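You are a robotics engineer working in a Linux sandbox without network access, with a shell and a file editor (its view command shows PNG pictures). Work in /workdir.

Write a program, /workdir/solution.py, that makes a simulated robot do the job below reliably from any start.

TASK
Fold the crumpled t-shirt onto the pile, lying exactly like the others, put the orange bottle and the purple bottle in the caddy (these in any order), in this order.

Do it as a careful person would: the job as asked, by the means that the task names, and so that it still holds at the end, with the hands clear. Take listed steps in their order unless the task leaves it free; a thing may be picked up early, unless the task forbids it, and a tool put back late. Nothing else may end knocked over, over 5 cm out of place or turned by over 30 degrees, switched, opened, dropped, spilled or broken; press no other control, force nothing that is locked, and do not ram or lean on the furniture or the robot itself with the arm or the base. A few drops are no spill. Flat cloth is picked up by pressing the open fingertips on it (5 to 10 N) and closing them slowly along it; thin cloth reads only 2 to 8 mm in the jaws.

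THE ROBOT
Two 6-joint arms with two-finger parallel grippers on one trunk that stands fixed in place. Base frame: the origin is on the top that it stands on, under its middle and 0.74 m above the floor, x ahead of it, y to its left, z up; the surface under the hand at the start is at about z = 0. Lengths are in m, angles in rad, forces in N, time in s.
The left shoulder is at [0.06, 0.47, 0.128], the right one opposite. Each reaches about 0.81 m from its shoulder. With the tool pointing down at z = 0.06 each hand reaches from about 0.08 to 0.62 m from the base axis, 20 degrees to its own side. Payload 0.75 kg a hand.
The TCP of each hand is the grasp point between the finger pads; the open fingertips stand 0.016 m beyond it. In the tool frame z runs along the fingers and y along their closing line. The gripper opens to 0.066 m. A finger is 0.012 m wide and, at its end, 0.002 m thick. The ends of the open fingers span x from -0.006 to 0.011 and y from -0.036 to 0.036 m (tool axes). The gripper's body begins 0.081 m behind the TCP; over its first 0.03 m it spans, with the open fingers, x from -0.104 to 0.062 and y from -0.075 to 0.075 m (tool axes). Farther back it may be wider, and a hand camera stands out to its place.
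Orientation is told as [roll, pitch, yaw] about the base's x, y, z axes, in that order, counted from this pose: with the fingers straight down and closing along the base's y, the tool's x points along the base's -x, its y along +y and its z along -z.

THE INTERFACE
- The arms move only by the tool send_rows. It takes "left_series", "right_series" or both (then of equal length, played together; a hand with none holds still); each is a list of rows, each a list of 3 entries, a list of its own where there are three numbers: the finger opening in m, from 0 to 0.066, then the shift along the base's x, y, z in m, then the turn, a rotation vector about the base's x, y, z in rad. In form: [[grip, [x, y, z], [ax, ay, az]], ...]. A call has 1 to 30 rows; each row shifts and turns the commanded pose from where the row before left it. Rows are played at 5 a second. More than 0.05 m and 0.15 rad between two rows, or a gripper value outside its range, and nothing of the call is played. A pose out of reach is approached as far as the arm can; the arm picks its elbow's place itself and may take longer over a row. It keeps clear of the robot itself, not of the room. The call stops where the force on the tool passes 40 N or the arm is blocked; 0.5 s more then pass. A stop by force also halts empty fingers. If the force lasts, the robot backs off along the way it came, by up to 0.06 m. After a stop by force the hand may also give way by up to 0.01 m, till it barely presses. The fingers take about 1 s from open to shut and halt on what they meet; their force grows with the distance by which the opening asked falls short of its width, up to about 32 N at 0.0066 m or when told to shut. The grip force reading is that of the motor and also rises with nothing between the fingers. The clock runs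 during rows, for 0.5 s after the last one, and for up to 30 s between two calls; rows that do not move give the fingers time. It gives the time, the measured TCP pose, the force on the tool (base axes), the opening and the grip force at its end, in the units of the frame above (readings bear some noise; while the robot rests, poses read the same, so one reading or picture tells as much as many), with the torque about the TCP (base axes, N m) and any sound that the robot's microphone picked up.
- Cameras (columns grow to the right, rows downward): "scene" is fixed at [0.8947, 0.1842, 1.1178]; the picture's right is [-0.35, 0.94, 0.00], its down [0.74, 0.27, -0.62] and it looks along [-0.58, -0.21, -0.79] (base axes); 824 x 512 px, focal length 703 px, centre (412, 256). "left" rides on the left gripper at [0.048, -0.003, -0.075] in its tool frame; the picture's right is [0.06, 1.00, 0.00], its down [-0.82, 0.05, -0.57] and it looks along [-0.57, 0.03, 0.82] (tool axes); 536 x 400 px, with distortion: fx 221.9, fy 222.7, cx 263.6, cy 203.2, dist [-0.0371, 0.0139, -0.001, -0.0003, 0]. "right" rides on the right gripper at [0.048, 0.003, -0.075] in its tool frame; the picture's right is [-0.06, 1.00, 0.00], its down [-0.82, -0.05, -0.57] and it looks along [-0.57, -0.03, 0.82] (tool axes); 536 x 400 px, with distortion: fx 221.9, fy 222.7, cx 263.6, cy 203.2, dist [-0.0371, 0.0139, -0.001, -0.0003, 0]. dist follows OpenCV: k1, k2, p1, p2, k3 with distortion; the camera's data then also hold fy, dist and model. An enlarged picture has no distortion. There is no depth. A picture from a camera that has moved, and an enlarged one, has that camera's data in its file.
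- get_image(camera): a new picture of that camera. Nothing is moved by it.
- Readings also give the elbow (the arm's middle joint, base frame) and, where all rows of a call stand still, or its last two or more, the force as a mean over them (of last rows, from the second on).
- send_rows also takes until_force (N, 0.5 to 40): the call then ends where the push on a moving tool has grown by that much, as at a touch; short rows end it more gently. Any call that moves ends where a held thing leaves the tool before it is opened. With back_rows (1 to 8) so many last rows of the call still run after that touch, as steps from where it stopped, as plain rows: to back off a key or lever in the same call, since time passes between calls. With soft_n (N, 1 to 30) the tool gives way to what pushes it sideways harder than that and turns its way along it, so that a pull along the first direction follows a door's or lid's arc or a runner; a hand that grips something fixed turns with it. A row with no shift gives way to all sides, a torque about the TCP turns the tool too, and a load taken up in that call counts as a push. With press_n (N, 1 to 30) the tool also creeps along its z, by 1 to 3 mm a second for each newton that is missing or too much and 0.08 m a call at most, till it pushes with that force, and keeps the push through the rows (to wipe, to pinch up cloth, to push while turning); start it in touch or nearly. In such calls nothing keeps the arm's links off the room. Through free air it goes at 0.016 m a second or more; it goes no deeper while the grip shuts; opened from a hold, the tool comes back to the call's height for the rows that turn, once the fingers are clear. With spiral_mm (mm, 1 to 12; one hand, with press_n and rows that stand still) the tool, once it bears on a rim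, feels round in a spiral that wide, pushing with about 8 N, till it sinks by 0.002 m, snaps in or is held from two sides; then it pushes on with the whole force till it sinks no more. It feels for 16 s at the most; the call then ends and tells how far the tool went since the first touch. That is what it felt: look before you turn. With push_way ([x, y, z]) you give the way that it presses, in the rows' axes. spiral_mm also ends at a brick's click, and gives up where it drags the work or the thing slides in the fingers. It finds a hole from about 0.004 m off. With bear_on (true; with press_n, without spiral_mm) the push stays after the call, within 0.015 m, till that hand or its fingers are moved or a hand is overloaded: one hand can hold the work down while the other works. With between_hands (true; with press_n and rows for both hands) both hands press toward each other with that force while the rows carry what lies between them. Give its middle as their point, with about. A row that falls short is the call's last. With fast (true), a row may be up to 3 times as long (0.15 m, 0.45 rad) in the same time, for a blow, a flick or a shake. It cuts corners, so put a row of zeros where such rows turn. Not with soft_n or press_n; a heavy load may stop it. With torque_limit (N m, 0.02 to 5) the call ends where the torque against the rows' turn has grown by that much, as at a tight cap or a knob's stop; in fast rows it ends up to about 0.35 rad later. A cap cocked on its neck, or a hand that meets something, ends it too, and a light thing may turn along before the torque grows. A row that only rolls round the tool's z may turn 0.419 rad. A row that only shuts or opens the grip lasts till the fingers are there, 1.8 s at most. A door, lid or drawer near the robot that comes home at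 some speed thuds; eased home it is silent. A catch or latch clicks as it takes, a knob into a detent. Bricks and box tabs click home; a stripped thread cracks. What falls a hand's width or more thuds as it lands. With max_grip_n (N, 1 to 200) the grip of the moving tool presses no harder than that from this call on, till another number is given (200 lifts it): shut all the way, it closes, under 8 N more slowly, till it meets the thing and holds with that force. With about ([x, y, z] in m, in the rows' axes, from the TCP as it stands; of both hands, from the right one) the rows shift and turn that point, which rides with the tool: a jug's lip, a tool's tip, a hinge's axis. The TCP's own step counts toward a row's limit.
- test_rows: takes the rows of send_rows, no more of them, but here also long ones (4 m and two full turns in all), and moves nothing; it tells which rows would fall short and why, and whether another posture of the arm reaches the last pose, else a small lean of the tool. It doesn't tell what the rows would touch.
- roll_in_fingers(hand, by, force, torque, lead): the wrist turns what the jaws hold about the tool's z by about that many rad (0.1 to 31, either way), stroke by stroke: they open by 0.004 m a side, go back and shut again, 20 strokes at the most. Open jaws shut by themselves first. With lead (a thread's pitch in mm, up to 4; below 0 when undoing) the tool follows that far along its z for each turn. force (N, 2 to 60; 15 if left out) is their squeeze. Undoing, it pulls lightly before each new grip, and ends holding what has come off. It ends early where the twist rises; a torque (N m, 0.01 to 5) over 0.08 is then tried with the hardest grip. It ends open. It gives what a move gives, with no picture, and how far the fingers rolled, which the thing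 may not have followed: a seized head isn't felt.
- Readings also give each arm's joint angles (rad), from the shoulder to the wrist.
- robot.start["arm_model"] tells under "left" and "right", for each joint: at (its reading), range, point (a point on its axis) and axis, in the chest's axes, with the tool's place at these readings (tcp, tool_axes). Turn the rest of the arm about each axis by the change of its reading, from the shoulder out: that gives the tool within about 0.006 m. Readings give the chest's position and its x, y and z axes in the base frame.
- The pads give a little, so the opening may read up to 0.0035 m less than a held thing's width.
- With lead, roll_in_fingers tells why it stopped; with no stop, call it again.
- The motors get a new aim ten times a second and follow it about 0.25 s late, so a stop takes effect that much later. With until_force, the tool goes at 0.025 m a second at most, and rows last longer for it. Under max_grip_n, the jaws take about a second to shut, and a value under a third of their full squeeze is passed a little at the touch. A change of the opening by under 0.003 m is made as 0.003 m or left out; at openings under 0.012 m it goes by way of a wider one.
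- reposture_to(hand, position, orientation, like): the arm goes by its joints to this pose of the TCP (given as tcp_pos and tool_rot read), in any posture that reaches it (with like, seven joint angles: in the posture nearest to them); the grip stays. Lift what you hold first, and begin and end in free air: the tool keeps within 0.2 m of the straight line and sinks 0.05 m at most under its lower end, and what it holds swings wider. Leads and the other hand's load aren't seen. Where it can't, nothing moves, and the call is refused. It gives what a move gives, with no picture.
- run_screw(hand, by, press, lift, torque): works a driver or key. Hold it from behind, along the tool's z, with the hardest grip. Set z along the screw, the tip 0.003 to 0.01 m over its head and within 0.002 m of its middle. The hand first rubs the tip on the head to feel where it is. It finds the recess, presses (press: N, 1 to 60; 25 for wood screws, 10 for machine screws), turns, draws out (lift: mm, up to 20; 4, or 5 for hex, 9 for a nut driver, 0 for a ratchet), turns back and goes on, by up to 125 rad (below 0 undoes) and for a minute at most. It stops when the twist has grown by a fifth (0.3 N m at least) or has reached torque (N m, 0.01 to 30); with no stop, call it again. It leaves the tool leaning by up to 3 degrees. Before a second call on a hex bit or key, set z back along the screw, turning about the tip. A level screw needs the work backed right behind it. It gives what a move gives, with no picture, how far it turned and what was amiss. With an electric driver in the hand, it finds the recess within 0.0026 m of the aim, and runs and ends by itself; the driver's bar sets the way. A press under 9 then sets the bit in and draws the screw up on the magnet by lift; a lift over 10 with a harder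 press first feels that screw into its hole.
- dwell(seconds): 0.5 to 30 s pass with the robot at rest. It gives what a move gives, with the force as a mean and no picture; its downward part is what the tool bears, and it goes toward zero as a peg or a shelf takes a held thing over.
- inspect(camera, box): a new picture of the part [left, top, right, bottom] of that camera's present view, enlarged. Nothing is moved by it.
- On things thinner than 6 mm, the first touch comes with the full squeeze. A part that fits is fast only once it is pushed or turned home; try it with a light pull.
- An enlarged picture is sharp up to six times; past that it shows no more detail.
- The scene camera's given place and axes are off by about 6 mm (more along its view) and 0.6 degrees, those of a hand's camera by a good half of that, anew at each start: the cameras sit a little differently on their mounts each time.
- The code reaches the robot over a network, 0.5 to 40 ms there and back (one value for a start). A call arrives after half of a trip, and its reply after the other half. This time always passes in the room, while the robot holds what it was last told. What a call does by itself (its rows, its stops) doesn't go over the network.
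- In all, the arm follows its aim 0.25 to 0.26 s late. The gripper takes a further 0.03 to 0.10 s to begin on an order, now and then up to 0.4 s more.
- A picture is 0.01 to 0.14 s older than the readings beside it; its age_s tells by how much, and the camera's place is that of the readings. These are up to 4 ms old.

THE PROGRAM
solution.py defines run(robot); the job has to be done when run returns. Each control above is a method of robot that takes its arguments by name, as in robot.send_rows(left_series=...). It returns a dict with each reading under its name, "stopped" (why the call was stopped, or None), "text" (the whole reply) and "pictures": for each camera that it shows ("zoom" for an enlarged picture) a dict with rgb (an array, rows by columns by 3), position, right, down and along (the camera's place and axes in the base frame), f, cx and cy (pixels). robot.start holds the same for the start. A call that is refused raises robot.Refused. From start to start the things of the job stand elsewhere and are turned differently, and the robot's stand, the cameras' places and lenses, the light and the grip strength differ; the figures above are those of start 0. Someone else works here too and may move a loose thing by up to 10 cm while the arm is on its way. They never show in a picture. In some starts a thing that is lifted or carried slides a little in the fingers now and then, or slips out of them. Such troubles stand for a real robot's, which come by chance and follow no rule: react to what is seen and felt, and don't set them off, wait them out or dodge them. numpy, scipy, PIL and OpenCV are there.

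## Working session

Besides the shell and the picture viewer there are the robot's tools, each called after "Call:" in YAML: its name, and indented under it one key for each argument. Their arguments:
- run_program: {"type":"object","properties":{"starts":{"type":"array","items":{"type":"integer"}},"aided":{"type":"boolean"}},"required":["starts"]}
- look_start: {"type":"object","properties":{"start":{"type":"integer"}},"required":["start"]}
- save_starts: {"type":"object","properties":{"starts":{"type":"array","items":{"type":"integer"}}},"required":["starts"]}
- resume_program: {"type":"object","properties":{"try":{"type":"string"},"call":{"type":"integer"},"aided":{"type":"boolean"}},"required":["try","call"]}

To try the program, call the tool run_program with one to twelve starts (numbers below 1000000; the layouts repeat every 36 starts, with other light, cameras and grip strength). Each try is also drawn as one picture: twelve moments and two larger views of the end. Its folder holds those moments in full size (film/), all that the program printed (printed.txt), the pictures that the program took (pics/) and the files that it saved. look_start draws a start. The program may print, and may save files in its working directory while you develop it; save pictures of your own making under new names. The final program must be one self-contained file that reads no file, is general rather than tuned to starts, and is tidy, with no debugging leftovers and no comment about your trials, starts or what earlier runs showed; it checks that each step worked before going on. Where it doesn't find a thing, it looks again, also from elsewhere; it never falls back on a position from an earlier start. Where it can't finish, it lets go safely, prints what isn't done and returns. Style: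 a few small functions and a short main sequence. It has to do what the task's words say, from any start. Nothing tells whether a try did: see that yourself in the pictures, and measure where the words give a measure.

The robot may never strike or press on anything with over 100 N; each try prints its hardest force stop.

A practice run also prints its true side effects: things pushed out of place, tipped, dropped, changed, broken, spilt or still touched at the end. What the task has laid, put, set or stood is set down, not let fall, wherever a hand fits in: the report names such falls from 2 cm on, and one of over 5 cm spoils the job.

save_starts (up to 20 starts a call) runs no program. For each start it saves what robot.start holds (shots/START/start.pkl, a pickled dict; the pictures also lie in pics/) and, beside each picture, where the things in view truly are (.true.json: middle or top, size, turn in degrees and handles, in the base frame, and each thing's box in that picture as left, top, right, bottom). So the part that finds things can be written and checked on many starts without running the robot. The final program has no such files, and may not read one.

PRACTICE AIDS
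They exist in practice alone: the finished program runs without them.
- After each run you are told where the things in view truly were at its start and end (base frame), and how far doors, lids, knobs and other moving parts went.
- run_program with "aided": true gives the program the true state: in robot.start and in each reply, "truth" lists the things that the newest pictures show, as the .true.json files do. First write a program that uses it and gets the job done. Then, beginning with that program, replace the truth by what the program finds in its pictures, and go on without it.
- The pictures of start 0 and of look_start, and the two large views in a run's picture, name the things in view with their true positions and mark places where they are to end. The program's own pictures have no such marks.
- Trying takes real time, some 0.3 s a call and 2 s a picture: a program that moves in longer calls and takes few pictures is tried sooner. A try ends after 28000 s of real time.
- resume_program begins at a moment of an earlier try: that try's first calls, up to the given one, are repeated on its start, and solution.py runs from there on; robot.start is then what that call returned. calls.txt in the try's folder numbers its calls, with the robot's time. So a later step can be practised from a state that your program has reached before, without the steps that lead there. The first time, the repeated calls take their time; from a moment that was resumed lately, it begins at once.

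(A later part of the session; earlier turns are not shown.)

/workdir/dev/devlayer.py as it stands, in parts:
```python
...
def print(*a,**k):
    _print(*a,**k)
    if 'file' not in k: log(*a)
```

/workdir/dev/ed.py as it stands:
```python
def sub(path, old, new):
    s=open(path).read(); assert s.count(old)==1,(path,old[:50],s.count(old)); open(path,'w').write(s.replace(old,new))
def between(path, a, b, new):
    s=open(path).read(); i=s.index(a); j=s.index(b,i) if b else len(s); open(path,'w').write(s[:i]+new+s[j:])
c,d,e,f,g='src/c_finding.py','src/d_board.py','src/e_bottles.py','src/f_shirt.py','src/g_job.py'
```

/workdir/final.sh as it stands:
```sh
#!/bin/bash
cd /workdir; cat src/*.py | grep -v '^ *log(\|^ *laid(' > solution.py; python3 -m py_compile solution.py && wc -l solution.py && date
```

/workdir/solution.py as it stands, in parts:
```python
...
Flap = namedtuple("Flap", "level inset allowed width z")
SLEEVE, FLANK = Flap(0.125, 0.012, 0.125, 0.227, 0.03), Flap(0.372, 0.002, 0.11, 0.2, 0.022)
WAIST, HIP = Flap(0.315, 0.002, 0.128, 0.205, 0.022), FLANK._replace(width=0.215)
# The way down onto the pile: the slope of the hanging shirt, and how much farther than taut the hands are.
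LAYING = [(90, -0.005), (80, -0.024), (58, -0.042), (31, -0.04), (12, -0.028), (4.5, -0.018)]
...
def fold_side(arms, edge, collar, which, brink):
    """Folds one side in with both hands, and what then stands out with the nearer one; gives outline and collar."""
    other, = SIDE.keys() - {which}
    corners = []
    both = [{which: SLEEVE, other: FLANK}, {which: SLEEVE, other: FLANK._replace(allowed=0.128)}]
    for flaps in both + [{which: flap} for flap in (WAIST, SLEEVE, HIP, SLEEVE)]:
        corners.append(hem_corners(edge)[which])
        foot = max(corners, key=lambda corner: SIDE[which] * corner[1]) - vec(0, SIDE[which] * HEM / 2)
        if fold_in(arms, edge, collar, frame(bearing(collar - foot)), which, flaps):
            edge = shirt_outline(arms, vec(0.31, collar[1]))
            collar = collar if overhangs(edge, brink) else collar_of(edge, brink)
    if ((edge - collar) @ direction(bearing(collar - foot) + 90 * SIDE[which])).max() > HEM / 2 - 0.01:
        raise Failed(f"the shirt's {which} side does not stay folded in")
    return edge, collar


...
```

View /workdir/view/m.png

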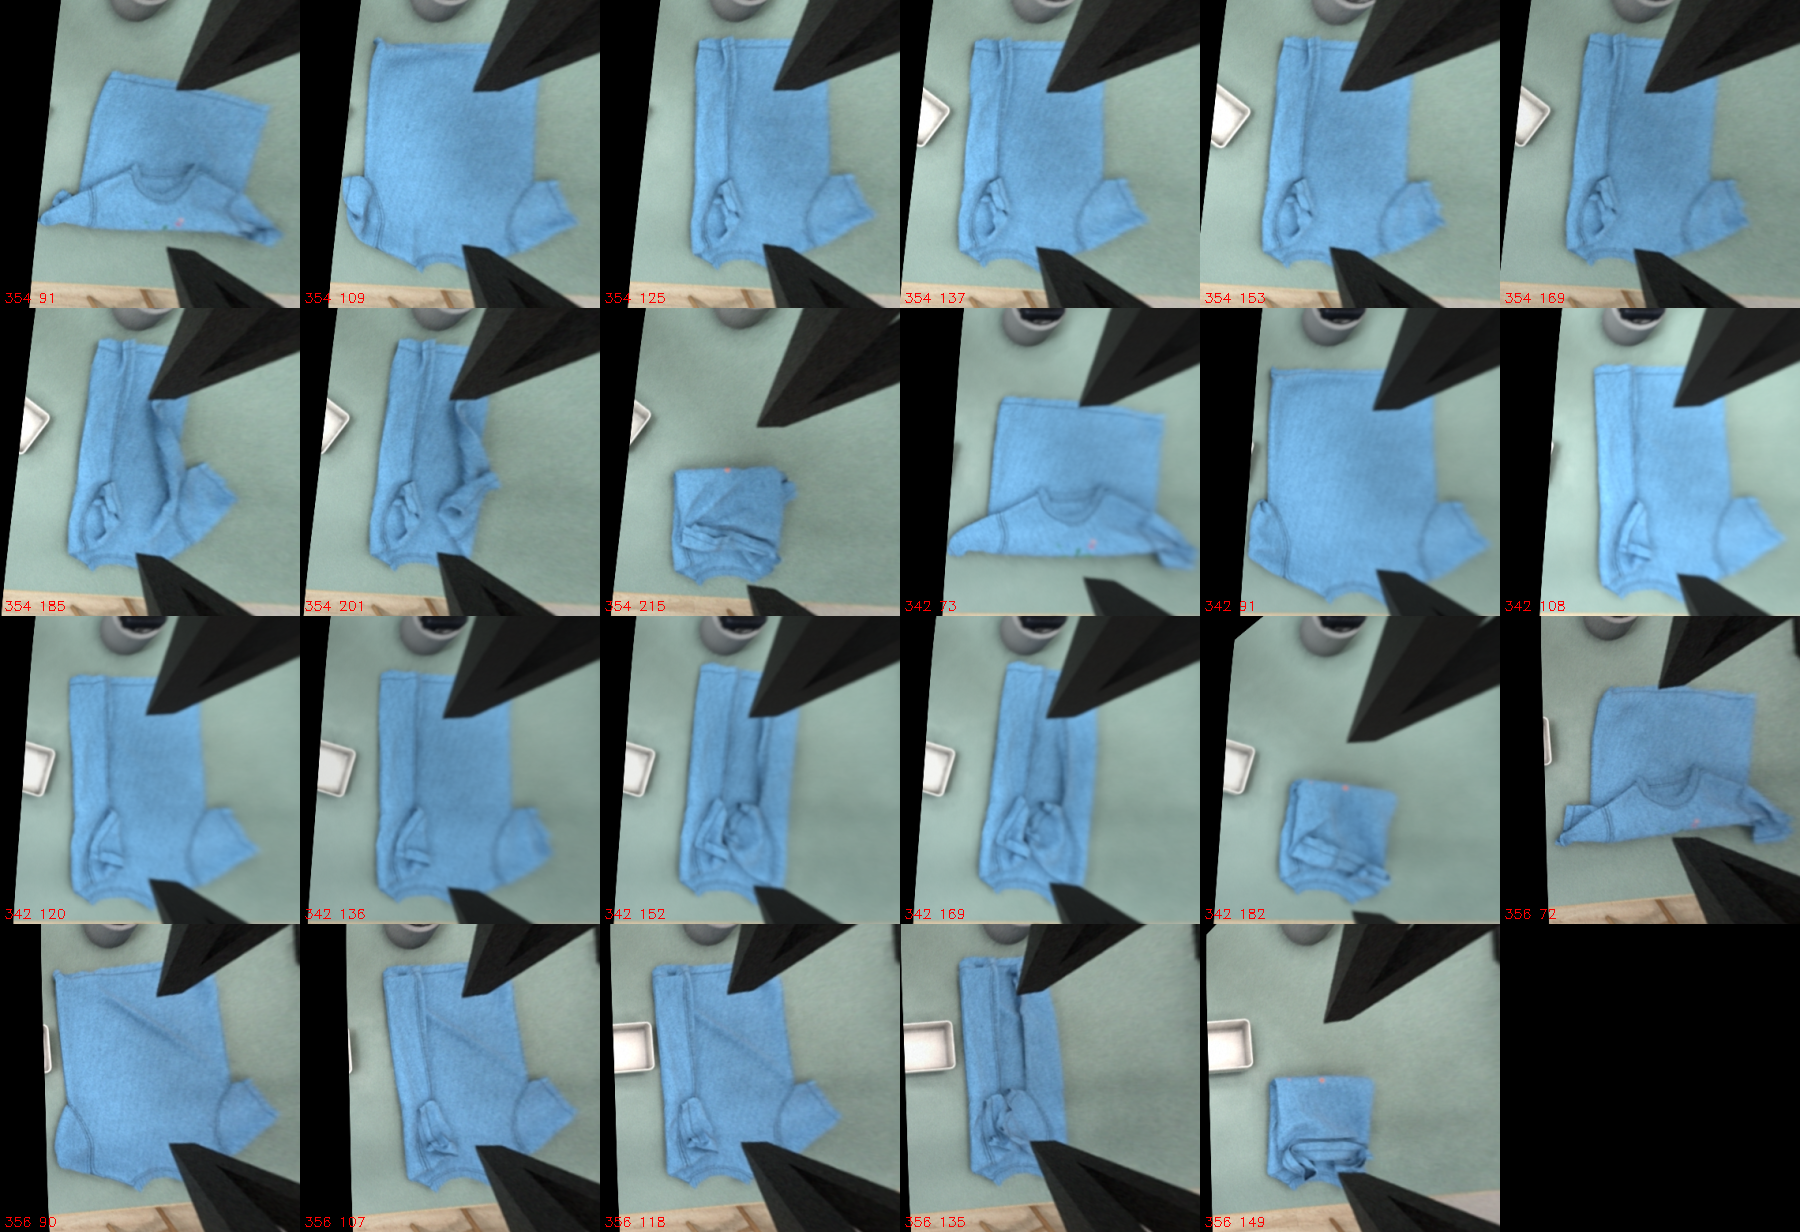

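```bash
cd /workdir && python3 - <<'E'
exec(open('dev/ed.py').read())
sub(f,'''WAIST, HIP = Flap(0.315, 0.002, 0.128, 0.205, 0.022), FLANK._replace(width=0.215)
''','')
sub(f,'''    both = [{which: SLEEVE, other: FLANK}, {which: SLEEVE, other: FLANK._replace(allowed=0.128)}]
    for flaps in both + [{which: flap} for flap in (WAIST, SLEEVE, HIP, SLEEVE)]:
''','''    both = [{which: SLEEVE, other: flank} for flank in (FLANK, FLANK._replace(inset=0.02, allowed=0.128))]
    for flaps in both + 2 * [{which: flap._replace(width=0.21)} for flap in (FLANK, SLEEVE)]:
''')
sub(f,'''    """Folds one side in with both hands, and what then stands out with the nearer one; gives outline and collar."""''','''    """Folds one side in with both hands; gives outline and collar.

    What still stands out is gripped again farther in, and after that folded by the nearer hand alone."""''')
E
./final.sh && awk 'length>120{print FNR": "$0}' solution.py; diff /tmp/final_v3.py solution.py; cp solution.py /tmp/final_v4.py; rm -rf /tmp/src_final_v4; cp -r src /tmp/src_final_v4; python3 -c "
exec(open('solution.py').read()); print(FLANK._replace(inset=0.02, allowed=0.128), [f._replace(width=0.21) for f in (FLANK,SLEEVE)])"
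```

```text
1181 solution.py
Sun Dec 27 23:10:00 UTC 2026
849d848
< WAIST, HIP = Flap(0.315, 0.002, 0.128, 0.205, 0.022), FLANK._replace(width=0.215)
1005c1004,1006
<     """Folds one side in with both hands, and what then stands out with the nearer one; gives outline and collar."""
---
>     """Folds one side in with both hands; gives outline and collar.
> 
>     What still stands out is gripped again farther in, and after that folded by the nearer hand alone."""
1008,1009c1009,1010
<     both = [{which: SLEEVE, other: FLANK}, {which: SLEEVE, other: FLANK._replace(allowed=0.128)}]
<     for flaps in both + [{which: flap} for flap in (WAIST, SLEEVE, HIP, SLEEVE)]:
---
>     both = [{which: SLEEVE, other: flank} for flank in (FLANK, FLANK._replace(inset=0.02, allowed=0.128))]
>     for flaps in both + 2 * [{which: flap._replace(width=0.21)} for flap in (FLANK, SLEEVE)]:
Flap(level=0.372, inset=0.02, allowed=0.128, width=0.2, z=0.022) [Flap(level=0.372, inset=0.002, allowed=0.11, width=0.21, z=0.022), Flap(level=0.125, inset=0.012, allowed=0.125, width=0.21, z=0.03)]
```

Call:
run_program:
  starts: [390,378,360,362,368,371,373,376,383,385,389,391]

```text
start 390: the program ran to its end; ended at 387 s after 256 calls; force stops 0; side effects: none; picture: runs/072_start390/film.png
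truly, at the start (base frame, m): painting t-shirt middle [0.306, 0.181, 0.032], its own corners (two of the hem, then the upper outer ends) [[0.384, 0.164, 0.001], [0.312, 0.176, 0.001], [0.284, 0.29, 0.001], [0.339, 0.092, 0.001]], the middle of its top edge [0.231, 0.225, 0.005], 21% lying open; orange bottle middle [0.409, -0.128, 0.044], turned 58.0 degrees; paint caddy top [0.222, -0.234, 0.004], turned 56.0 degrees; purple bottle middle [0.363, -0.259, 0.044], turned 73.0 degrees; caddy middle [0.222, -0.234, 0.02], turned 56.0 degrees
truly, at the end (base frame, m): painting t-shirt middle [0.359, 0.539, 0.063], its own corners (two of the hem, then the upper outer ends) [[0.306, 0.49, 0.056], [0.281, 0.574, 0.052], [0.318, 0.539, 0.052], [0.328, 0.489, 0.057]], the middle of its top edge [0.227, 0.533, 0.05], 29% lying open; orange bottle middle [0.206, -0.256, 0.048], turned 101.0 degrees; purple bottle middle [0.238, -0.205, 0.048], turned 130.0 degrees; caddy middle [0.222, -0.234, 0.02], turned 56.0 degrees; folded t-shirt middle [0.342, 0.536, 0.039], turned 99.0 degrees; folded t-shirt middle [0.332, 0.529, 0.018], turned 97.0 degrees; shirt board middle [0.337, 0.532, 0.004], turned 97.0 degrees
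Looking again: a move was cut short (stopped in row 5 (right hand): the held thing left the tool; the commanded pose is now the measured one)

start 378: the program ran to its end; ended at 360 s after 225 calls; force stops 0; side effects: none; picture: runs/072_start378/film.png
truly, at the start (base frame, m): painting t-shirt middle [0.265, 0.144, 0.032], its own corners (two of the hem, then the upper outer ends) [[0.344, 0.158, 0.001], [0.272, 0.142, 0.001], [0.205, 0.238, 0.001], [0.329, 0.074, 0.001]], the middle of its top edge [0.179, 0.157, 0.005], 21% lying open; orange bottle middle [0.404, -0.212, 0.044], turned -17.0 degrees; paint caddy top [0.27, -0.218, 0.004], turned 74.0 degrees; purple bottle middle [0.376, -0.297, 0.044], turned 156.0 degrees; caddy middle [0.27, -0.218, 0.02], turned 74.0 degrees
truly, at the end (base frame, m): painting t-shirt middle [0.377, 0.536, 0.063], its own corners (two of the hem, then the upper outer ends) [[0.331, 0.462, 0.051], [0.286, 0.551, 0.051], [0.335, 0.485, 0.054], [0.322, 0.519, 0.058]], the middle of its top edge [0.257, 0.497, 0.051], 28% lying open; orange bottle middle [0.264, -0.243, 0.048], turned 38.0 degrees; paint caddy top [0.27, -0.218, 0.004], turned 74.0 degrees; purple bottle middle [0.279, -0.186, 0.048], turned -118.0 degrees; folded t-shirt middle [0.355, 0.531, 0.039], turned 108.0 degrees; caddy middle [0.27, -0.218, 0.02], turned 74.0 degrees; folded t-shirt middle [0.346, 0.526, 0.018], turned 106.0 degrees; shirt board middle [0.351, 0.527, 0.004], turned 106.0 degrees

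start 360: the program ran to its end; ended at 437 s after 281 calls; force stops 0; side effects: none; picture: runs/072_start360/film.png
truly, at the start (base frame, m): painting t-shirt middle [0.289, 0.098, 0.032], its own corners (two of the hem, then the upper outer ends) [[0.367, 0.081, 0.001], [0.295, 0.093, 0.001], [0.267, 0.207, 0.001], [0.322, 0.009, 0.001]], the middle of its top edge [0.213, 0.142, 0.005], 21% lying open; orange bottle middle [0.415, -0.183, 0.044], turned 152.0 degrees; paint caddy top [0.241, -0.174, 0.004], turned 84.0 degrees; purple bottle middle [0.416, -0.314, 0.044], turned -143.0 degrees; caddy middle [0.241, -0.174, 0.02], turned 84.0 degrees
truly, at the end (base frame, m): painting t-shirt middle [0.377, 0.553, 0.061], its own corners (two of the hem, then the upper outer ends) [[0.303, 0.504, 0.053], [0.302, 0.633, 0.051], [0.361, 0.528, 0.055], [0.317, 0.504, 0.061]], the middle of its top edge [0.251, 0.557, 0.051], 31% lying open; orange bottle middle [0.245, -0.143, 0.048], turned -144.0 degrees; paint caddy top [0.241, -0.174, 0.004], turned 84.0 degrees; purple bottle middle [0.239, -0.198, 0.048], turned -79.0 degrees; folded t-shirt middle [0.36, 0.563, 0.039], turned 89.0 degrees; caddy middle [0.241, -0.174, 0.02], turned 84.0 degrees; folded t-shirt middle [0.351, 0.564, 0.018], turned 87.0 degrees; shirt board middle [0.355, 0.561, 0.004], turned 87.0 degrees
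Looking again: the cloth can't be pinched up
Looking again: the cloth can't be pinched up

start 362: the program ran to its end; ended at 368 s after 224 calls; force stops 0; side effects: none; picture: runs/072_start362/film.png
truly, at the start (base frame, m): painting t-shirt middle [0.261, 0.126, 0.032], its own corners (two of the hem, then the upper outer ends) [[0.34, 0.133, 0.001], [0.268, 0.122, 0.001], [0.207, 0.223, 0.001], [0.319, 0.051, 0.001]], the middle of its top edge [0.175, 0.145, 0.005], 21% lying open; orange bottle middle [0.436, -0.185, 0.044], turned 84.0 degrees; paint caddy top [0.263, -0.24, 0.004], turned -50.0 degrees; purple bottle middle [0.408, -0.296, 0.044], turned 133.0 degrees; caddy middle [0.263, -0.24, 0.02], turned -50.0 degrees
truly, at the end (base frame, m): painting t-shirt middle [0.333, 0.517, 0.062], its own corners (two of the hem, then the upper outer ends) [[0.269, 0.477, 0.053], [0.243, 0.57, 0.054], [0.3, 0.481, 0.059], [0.288, 0.466, 0.058]], the middle of its top edge [0.205, 0.501, 0.051], 30% lying open; orange bottle middle [0.283, -0.262, 0.048], turned 13.0 degrees; paint caddy top [0.263, -0.24, 0.004], turned -50.0 degrees; purple bottle middle [0.248, -0.219, 0.048], turned 82.0 degrees; caddy middle [0.263, -0.24, 0.02], turned -50.0 degrees; folded t-shirt middle [0.298, 0.513, 0.018], turned 96.0 degrees; shirt board middle [0.304, 0.516, 0.004], turned 97.0 degrees

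start 368: the program ran to its end; ended at 381 s after 222 calls; force stops 0; side effects: none; picture: runs/072_start368/film.png
truly, at the start (base frame, m): painting t-shirt middle [0.351, 0.151, 0.032], its own corners (two of the hem, then the upper outer ends) [[0.428, 0.133, 0.001], [0.356, 0.146, 0.001], [0.331, 0.26, 0.001], [0.382, 0.061, 0.001]], the middle of its top edge [0.276, 0.196, 0.005], 21% lying open; orange bottle middle [0.411, -0.212, 0.044], turned -26.0 degrees; paint caddy top [0.271, -0.223, 0.004], turned 122.0 degrees; purple bottle middle [0.43, -0.342, 0.044], turned -137.0 degrees; caddy middle [0.271, -0.223, 0.02], turned 122.0 degrees
truly, at the end (base frame, m): painting t-shirt middle [0.366, 0.492, 0.062], its own corners (two of the hem, then the upper outer ends) [[0.296, 0.468, 0.051], [0.3, 0.564, 0.052], [0.299, 0.478, 0.05], [0.352, 0.455, 0.069]], the middle of its top edge [0.252, 0.545, 0.051], 29% lying open; orange bottle middle [0.253, -0.195, 0.048], turned 76.0 degrees; paint caddy top [0.271, -0.223, 0.004], turned 122.0 degrees; purple bottle middle [0.287, -0.245, 0.048], turned -35.0 degrees; folded t-shirt middle [0.357, 0.498, 0.039], turned 72.0 degrees; caddy middle [0.271, -0.223, 0.02], turned 122.0 degrees; folded t-shirt middle [0.35, 0.499, 0.018], turned 70.0 degrees; shirt board middle [0.352, 0.497, 0.004], turned 71.0 degrees

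start 371: the program ran to its end; ended at 364 s after 224 calls; force stops 0; side effects: none; picture: runs/072_start371/film.png
truly, at the start (base frame, m): painting t-shirt middle [0.272, 0.149, 0.032], its own corners (two of the hem, then the upper outer ends) [[0.351, 0.139, 0.001], [0.278, 0.145, 0.001], [0.241, 0.256, 0.001], [0.312, 0.063, 0.001]], the middle of its top edge [0.193, 0.187, 0.005], 21% lying open; orange bottle middle [0.421, -0.157, 0.044], turned 163.0 degrees; paint caddy top [0.259, -0.226, 0.004], turned 99.0 degrees; purple bottle middle [0.39, -0.302, 0.044], turned -106.0 degrees; caddy middle [0.259, -0.226, 0.02], turned 99.0 degrees
truly, at the end (base frame, m): painting t-shirt middle [0.423, 0.532, 0.061], its own corners (two of the hem, then the upper outer ends) [[0.345, 0.488, 0.055], [0.332, 0.572, 0.054], [0.379, 0.508, 0.054], [0.408, 0.493, 0.062]], the middle of its top edge [0.299, 0.545, 0.051], 29% lying open; orange bottle middle [0.263, -0.25, 0.048], turned -117.0 degrees; paint caddy top [0.259, -0.226, 0.004], turned 99.0 degrees; purple bottle middle [0.255, -0.195, 0.048], turned -27.0 degrees; caddy middle [0.259, -0.226, 0.02], turned 99.0 degrees; folded t-shirt middle [0.4, 0.532, 0.039], turned 90.0 degrees; folded t-shirt middle [0.392, 0.533, 0.018], turned 89.0 degrees; shirt board middle [0.395, 0.53, 0.004], turned 89.0 degrees

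start 373: the program ran to its end; ended at 365 s after 223 calls; force stops 0; side effects: none; picture: runs/072_start373/film.png
truly, at the start (base frame, m): painting t-shirt middle [0.225, 0.161, 0.032], its own corners (two of the hem, then the upper outer ends) [[0.304, 0.16, 0.001], [0.231, 0.157, 0.001], [0.182, 0.263, 0.001], [0.274, 0.08, 0.001]], the middle of its top edge [0.142, 0.189, 0.005], 21% lying open; orange bottle middle [0.432, -0.16, 0.044], turned 146.0 degrees; paint caddy top [0.227, -0.235, 0.004], turned 74.0 degrees; purple bottle middle [0.419, -0.301, 0.044], turned -122.0 degrees; caddy middle [0.227, -0.235, 0.02], turned 74.0 degrees
truly, at the end (base frame, m): painting t-shirt middle [0.379, 0.515, 0.062], its own corners (two of the hem, then the upper outer ends) [[0.294, 0.483, 0.053], [0.298, 0.589, 0.053], [0.318, 0.522, 0.053], [0.377, 0.463, 0.064]], the middle of its top edge [0.265, 0.557, 0.051], 30% lying open; orange bottle middle [0.236, -0.204, 0.048], turned -169.0 degrees; paint caddy top [0.227, -0.235, 0.004], turned 74.0 degrees; purple bottle middle [0.219, -0.26, 0.048], turned -67.0 degrees; folded t-shirt middle [0.353, 0.526, 0.039], turned 76.0 degrees; caddy middle [0.227, -0.235, 0.02], turned 74.0 degrees; folded t-shirt middle [0.346, 0.53, 0.018], turned 74.0 degrees; shirt board middle [0.348, 0.525, 0.004], turned 74.0 degrees

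start 376: the program ran to its end; ended at 405 s after 250 calls; force stops 0; side effects: none; picture: runs/072_start376/film.png
truly, at the start (base frame, m): painting t-shirt middle [0.337, 0.104, 0.032], its own corners (two of the hem, then the upper outer ends) [[0.416, 0.097, 0.001], [0.343, 0.1, 0.001], [0.302, 0.21, 0.001], [0.381, 0.02, 0.001]], the middle of its top edge [0.257, 0.139, 0.005], 21% lying open; orange bottle middle [0.409, -0.167, 0.044], turned -56.0 degrees; paint caddy top [0.226, -0.259, 0.004], turned 117.0 degrees; purple bottle middle [0.418, -0.268, 0.044], turned -65.0 degrees; caddy middle [0.226, -0.259, 0.02], turned 117.0 degrees
truly, at the end (base frame, m): painting t-shirt middle [0.347, 0.571, 0.062], its own corners (two of the hem, then the upper outer ends) [[0.282, 0.547, 0.051], [0.281, 0.645, 0.051], [0.311, 0.552, 0.063], [0.278, 0.534, 0.058]], the middle of its top edge [0.23, 0.598, 0.053], 29% lying open; orange bottle middle [0.211, -0.231, 0.048], turned 116.0 degrees; paint caddy top [0.226, -0.259, 0.004], turned 117.0 degrees; purple bottle middle [0.236, -0.283, 0.048], turned 13.0 degrees; caddy middle [0.226, -0.259, 0.02], turned 117.0 degrees; folded t-shirt middle [0.33, 0.575, 0.039], turned 82.0 degrees; folded t-shirt middle [0.323, 0.583, 0.018], turned 80.0 degrees; shirt board middle [0.325, 0.573, 0.004], turned 80.0 degrees
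Looking again: a move was cut short (stopped in row 5 (right hand): the held thing left the tool; the commanded pose is now the measured one)

start 383: the program ran to its end; ended at 350 s after 219 calls; force stops 0; side effects: none; picture: runs/072_start383/film.png
truly, at the start (base frame, m): painting t-shirt middle [0.347, 0.088, 0.032], its own corners (two of the hem, then the upper outer ends) [[0.425, 0.071, 0.001], [0.352, 0.083, 0.001], [0.325, 0.197, 0.001], [0.38, -0.001, 0.001]], the middle of its top edge [0.271, 0.132, 0.005], 21% lying open; orange bottle middle [0.419, -0.273, 0.044], turned 169.0 degrees; paint caddy top [0.248, -0.321, 0.004], turned 97.0 degrees; purple bottle middle [0.428, -0.35, 0.044], turned 86.0 degrees; folded t-shirt middle [0.344, 0.431, 0.039], turned 105.0 degrees; folded t-shirt middle [0.336, 0.422, 0.018], turned 104.0 degrees; caddy middle [0.248, -0.321, 0.02], turned 97.0 degrees; shirt board middle [0.341, 0.427, 0.004], turned 105.0 degrees
truly, at the end (base frame, m): painting t-shirt middle [0.358, 0.439, 0.062], its own corners (two of the hem, then the upper outer ends) [[0.285, 0.385, 0.051], [0.265, 0.477, 0.054], [0.321, 0.42, 0.068], [0.347, 0.36, 0.065]], the middle of its top edge [0.241, 0.429, 0.051], 29% lying open; orange bottle middle [0.245, -0.286, 0.048], turned -175.0 degrees; paint caddy top [0.248, -0.321, 0.004], turned 97.0 degrees; purple bottle middle [0.252, -0.347, 0.048], turned 163.0 degrees; folded t-shirt middle [0.335, 0.437, 0.039], turned 100.0 degrees; folded t-shirt middle [0.325, 0.429, 0.018], turned 99.0 degrees; caddy middle [0.248, -0.321, 0.02], turned 97.0 degrees; shirt board middle [0.331, 0.434, 0.004], turned 99.0 degrees

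start 385: the program ran to its end; ended at 376 s after 239 calls; force stops 0; side effects: none; picture: runs/072_start385/film.png
truly, at the start (base frame, m): painting t-shirt middle [0.14, 0.128, 0.032], its own corners (two of the hem, then the upper outer ends) [[0.212, 0.161, 0.001], [0.147, 0.128, 0.001], [0.058, 0.203, 0.001], [0.219, 0.076, 0.001]], the middle of its top edge [0.053, 0.119, 0.005], 20% lying open; orange bottle middle [0.336, -0.13, 0.044], turned -177.0 degrees; paint caddy top [0.132, -0.25, 0.004], turned 97.0 degrees; purple bottle middle [0.279, -0.255, 0.044], turned 136.0 degrees; caddy middle [0.132, -0.25, 0.02], turned 97.0 degrees
truly, at the end (base frame, m): painting t-shirt middle [0.341, 0.538, 0.059], its own corners (two of the hem, then the upper outer ends) [[0.269, 0.491, 0.051], [0.286, 0.589, 0.06], [0.315, 0.606, 0.061], [0.298, 0.509, 0.056]], the middle of its top edge [0.21, 0.52, 0.051], 33% lying open; orange bottle middle [0.134, -0.277, 0.048], turned -101.0 degrees; paint caddy top [0.132, -0.25, 0.004], turned 97.0 degrees; purple bottle middle [0.127, -0.22, 0.048], turned -148.0 degrees; folded t-shirt middle [0.317, 0.536, 0.039], turned 89.0 degrees; folded t-shirt middle [0.309, 0.538, 0.018], turned 87.0 degrees; shirt board middle [0.312, 0.534, 0.004], turned 87.0 degrees; caddy middle [0.132, -0.25, 0.02], turned 97.0 degrees

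start 389: the program ran to its end; ended at 387 s after 240 calls; force stops 0; side effects: none; picture: runs/072_start389/film.png
truly, at the start (base frame, m): painting t-shirt middle [0.237, 0.206, 0.032], its own corners (two of the hem, then the upper outer ends) [[0.312, 0.235, 0.001], [0.245, 0.205, 0.001], [0.159, 0.285, 0.001], [0.314, 0.15, 0.001]], the middle of its top edge [0.15, 0.202, 0.005], 21% lying open; orange bottle middle [0.407, -0.131, 0.044], turned 167.0 degrees; paint caddy top [0.223, -0.268, 0.004], turned 37.0 degrees; purple bottle middle [0.384, -0.272, 0.044], turned 92.0 degrees; caddy middle [0.223, -0.268, 0.02], turned 37.0 degrees
truly, at the end (base frame, m): painting t-shirt middle [0.336, 0.55, 0.062], its own corners (two of the hem, then the upper outer ends) [[0.29, 0.485, 0.051], [0.26, 0.601, 0.051], [0.284, 0.556, 0.054], [0.284, 0.583, 0.068]], the middle of its top edge [0.211, 0.566, 0.051], 30% lying open; orange bottle middle [0.199, -0.284, 0.048], turned -177.0 degrees; paint caddy top [0.223, -0.268, 0.004], turned 37.0 degrees; purple bottle middle [0.247, -0.249, 0.048], turned 108.0 degrees; caddy middle [0.223, -0.268, 0.02], turned 37.0 degrees; folded t-shirt middle [0.314, 0.559, 0.018], turned 84.0 degrees; shirt board middle [0.317, 0.552, 0.004], turned 85.0 degrees

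start 391: the program ran to its end; ended at 356 s after 223 calls; force stops 0; side effects: none; picture: runs/072_start391/film.png
truly, at the start (base frame, m): painting t-shirt middle [0.299, 0.202, 0.032], its own corners (two of the hem, then the upper outer ends) [[0.375, 0.177, 0.001], [0.304, 0.197, 0.001], [0.29, 0.313, 0.001], [0.322, 0.11, 0.001]], the middle of its top edge [0.229, 0.255, 0.005], 21% lying open; orange bottle middle [0.412, -0.141, 0.044], turned -180.0 degrees; paint caddy top [0.279, -0.194, 0.004], turned -103.0 degrees; purple bottle middle [0.432, -0.292, 0.044], turned 49.0 degrees; caddy middle [0.279, -0.194, 0.02], turned -103.0 degrees
truly, at the end (base frame, m): painting t-shirt middle [0.383, 0.542, 0.062], its own corners (two of the hem, then the upper outer ends) [[0.318, 0.521, 0.052], [0.336, 0.632, 0.052], [0.339, 0.53, 0.057], [0.364, 0.508, 0.07]], the middle of its top edge [0.264, 0.597, 0.051], 31% lying open; orange bottle middle [0.284, -0.165, 0.048], turned -122.0 degrees; purple bottle middle [0.274, -0.22, 0.048], turned 107.0 degrees; caddy middle [0.279, -0.194, 0.02], turned -103.0 degrees; folded t-shirt middle [0.365, 0.549, 0.039], turned 68.0 degrees; folded t-shirt middle [0.358, 0.549, 0.018], turned 66.0 degrees; shirt board middle [0.36, 0.55, 0.004], turned 67.0 degrees
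```

```bash
cd /workdir && cmp solution.py /tmp/final_v4.py && echo same && python3 /tmp/post.py 072 && ls -la view/m.png && wc -l solution.py && cat /tmp/post.py
```

```text
same
-rw-r--r-- 1 agent agent 4055752 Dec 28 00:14 view/m.png
1181 solution.py
import sys,glob,re,cv2,numpy as np
sys.path.insert(0,'/workdir/dev'); from mont import mont
ims=[];labs=[]
for d in sorted(glob.glob(f'runs/{sys.argv[1]}_start*')):
    if len(sys.argv)>2 and d.split('start')[1] not in sys.argv[2:]: continue
    L=sorted(glob.glob(d+'/pics/*left.png'))
    n=[int(f.split('/')[-1][:3]) for f in L]
    # post-lay pair: follows the longest gap after the halving
    k=[i for i in range(1,len(n)) if n[i]-n[i-1]>=19 and n[i]>150]
    if not k: continue
    for f in L[k[-1]:k[-1]+2]:
        im=cv2.imread(f); ims.append(im[0:270,110:430]); labs.append(d.split('start')[1]+' '+f[-12:-9])
mont(ims,'view/m.png',4,400,labs)
```

View /workdir/view/m.png

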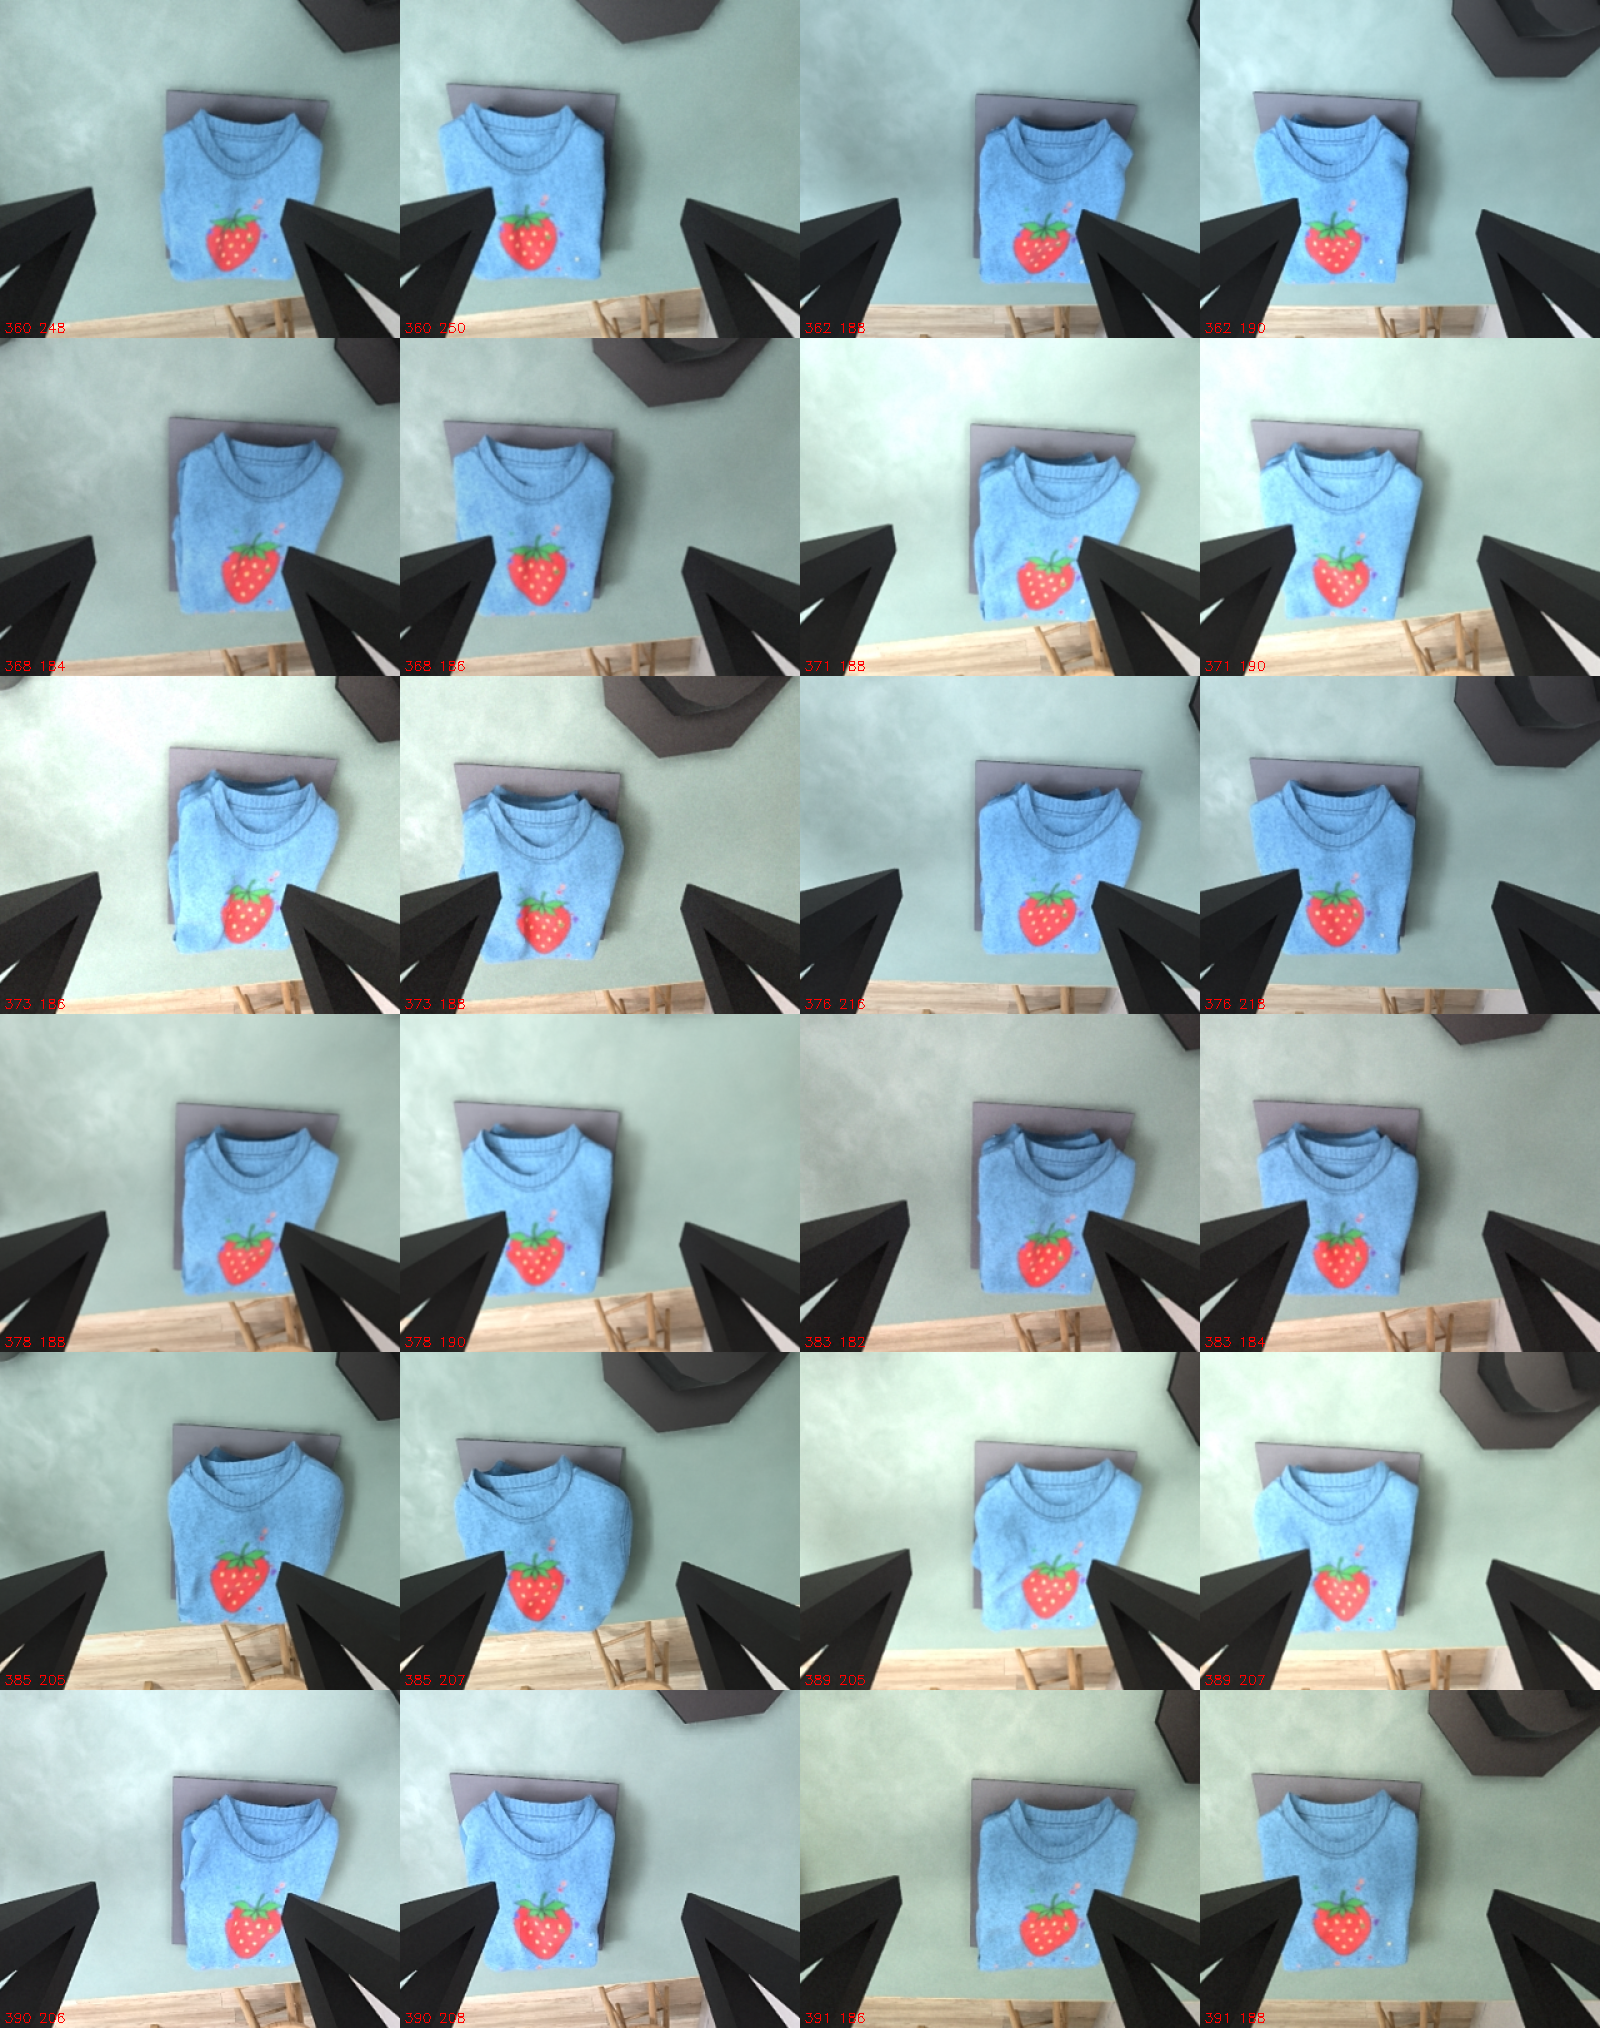

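```bash
cd /workdir && ls runs/072_start385 runs/072_start385/film && ls /tmp/*.py && for s in 385 373 391; do echo == $s; cat runs/072_start$s/printed.txt | tail -20; done; grep -n -i "left the tool" -r runs/072_start390/calls.txt runs/072_start376/calls.txt | cut -c1-300
```

```text
runs/072_start385:
calls.txt
film
film.png
pics
printed.txt
solution.py

runs/072_start385/film:
00_0s.png
01_18s.png
02_50s.png
03_68s.png
04_97s.png
05_115s.png
06_143s.png
07_171s.png
08_219s.png
09_262s.png
10_331s.png
11_376s.png
/tmp/a.py
/tmp/b.py
/tmp/c.py
/tmp/cad.py
/tmp/cad2.py
/tmp/cuff.py
/tmp/d.py
/tmp/e.py
/tmp/ed1.py
/tmp/edit1.py
/tmp/edit2.py
/tmp/edit3.py
/tmp/edit4.py
/tmp/final_v1.py
/tmp/final_v2.py
/tmp/final_v3.py
/tmp/final_v4.py
/tmp/fl.py
/tmp/h.py
/tmp/h2.py
/tmp/l.py
/tmp/neck.py
/tmp/p.py
/tmp/p2.py
/tmp/plan.py
/tmp/plan2.py
/tmp/plan3.py
/tmp/post.py
/tmp/pp.py
/tmp/q.py
/tmp/rec.py
/tmp/sat.py
/tmp/seq.py
/tmp/sol_before_wrap.py
/tmp/t.py
/tmp/t1.py
/tmp/t2.py
/tmp/t3.py
/tmp/t4.py
/tmp/t5.py
/tmp/w.py
/tmp/wrap.py
== 385
== 373
== 391
```

```bash
cd /workdir && grep -n "^def \|^class " solution.py | head -120; ls runs | tail -15
```

```text
22:class Failed(Exception):
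28:def vec(*values):
32:def unit(v):
36:def capped(v, length):
40:def at(point, z):
44:def bearing(v):
48:def direction(degrees):
52:def frame(degrees):
57:def turn(rotation_vector):
61:def turn_between(first, second):
65:def tilt(lean, toward):
69:def tool(heading=0.0, lean=0.0, toward=None):
74:def forearm(hand, tcp, axes):
84:def reachable(hand, tip, axes):
97:def deflect(hand, tcp, axes, offsets):
113:class Arms:
225:def camera_axes(camera):
229:def lens_matrix(camera):
233:def snap(arms, hand):
239:def true_pose(camera, errors):
247:def sight_lines(camera, pixels):
254:def morph(mask, operation, size):
259:def clear_of_fingers(cameras):
265:def matched_rays(cameras, free):
278:def calibrate(cameras, free):
304:def chroma(rgb):
310:def from_above(arms, camera, z):
323:def table_tint(arms, cameras):
334:class Map:
375:def votes(arms, cameras, z, test):
381:def near(point, radius):
385:def outside(points, pose, size):
390:def blobs(mask, least=0.0):
397:def outline(mask):
403:def garments(view):
426:def look(arms, **views):
434:def survey(arms):
446:def shirts_in(arms, cameras):
455:def fit_board(arms, cameras, pile):
471:def find_board(arms, guess):
488:def top_shirt(arms, cameras, board, z):
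499:def bounds(points, pose):
505:def fit_caddy(arms, cameras):
522:def spot_bottle(arms, cameras, colour):
529:def painted_part(pose):
535:def fit_bottle(arms, cameras, colour, starts):
556:def cap_bearing(arms, cameras, pose):
562:def bare_table(arms, cameras):
568:def table_end(room):
573:def shirt_outline(arms, middle, asides=(0.24, 0.16), z=0.005):
596:def pushed(board, push, part=1.0):
602:def best_push(board, cost):
614:def push_board(arms, scene, push, lean):
636:def fetch_pile(arms, scene, edge):
658:def return_pile(arms, scene, home):
680:def overview(arms):
684:def rim(caddy):
688:def wrist_heading(line):
693:def clear_heading(place, others):
701:def find_caddy(arms, guess):
714:def find_bottle(arms, colour, guess, heading):
731:def grip_bottle(arms, tip, axes):
740:def set_bottle_down(arms, tip):
748:def way_round(start, goal, other):
756:def carry_bottle(arms, pose, headings, goal, other, caddy):
770:def stand_up(arms, pose):
780:def parking_spot(room, place, other, caddy, limit):
788:def caddy_is_below(arms, caddy):
796:def park_bottle(arms, scene, colour, limit):
813:def stow_bottle(arms, scene, colour):
854:def holding(arms, hands=SIDE):
859:def pinch(arms, grips, opening, z=0.003, tries=3, tug=0.0):
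881:def unroll(arms, ends, toward):
894:def carry_over(arms, ends, rises, path):
902:def abreast(lane, half, *places):
907:def spread_by_cuffs(arms, heap, lane):
931:def hem_corners(edge):
936:def overhangs(edge, brink):
942:def collar_of(edge, brink):
953:def hang_by_hem(arms, corners, lane):
967:def lay_face_down(arms, lane, brink):
981:def fold_in(arms, edge, collar, axes, which, flaps):
1003:def fold_side(arms, edge, collar, which, brink):
1021:def slide_right(arms, edge, collar, limit, brink):
1034:def end_corners(edge, inset):
1043:def halve(arms, edge, collar):
1063:def lift_by_fold(arms, edge):
1073:def lay_on_pile(arms, half, pile):
1087:def pat_flat(arms, pile):
1101:class Scene:
1122:def fold_shirt(arms, scene):
1138:def stack(arms, scene, edge):
1154:def shirt_onto_pile(arms, scene):
1164:def do(arms, what, step, *arguments):
1173:def run(robot):
071_start351
071_start354
071_start356
072_start360
072_start362
072_start368
072_start371
072_start373
072_start376
072_start378
072_start383
072_start385
072_start389
072_start390
072_start391
```

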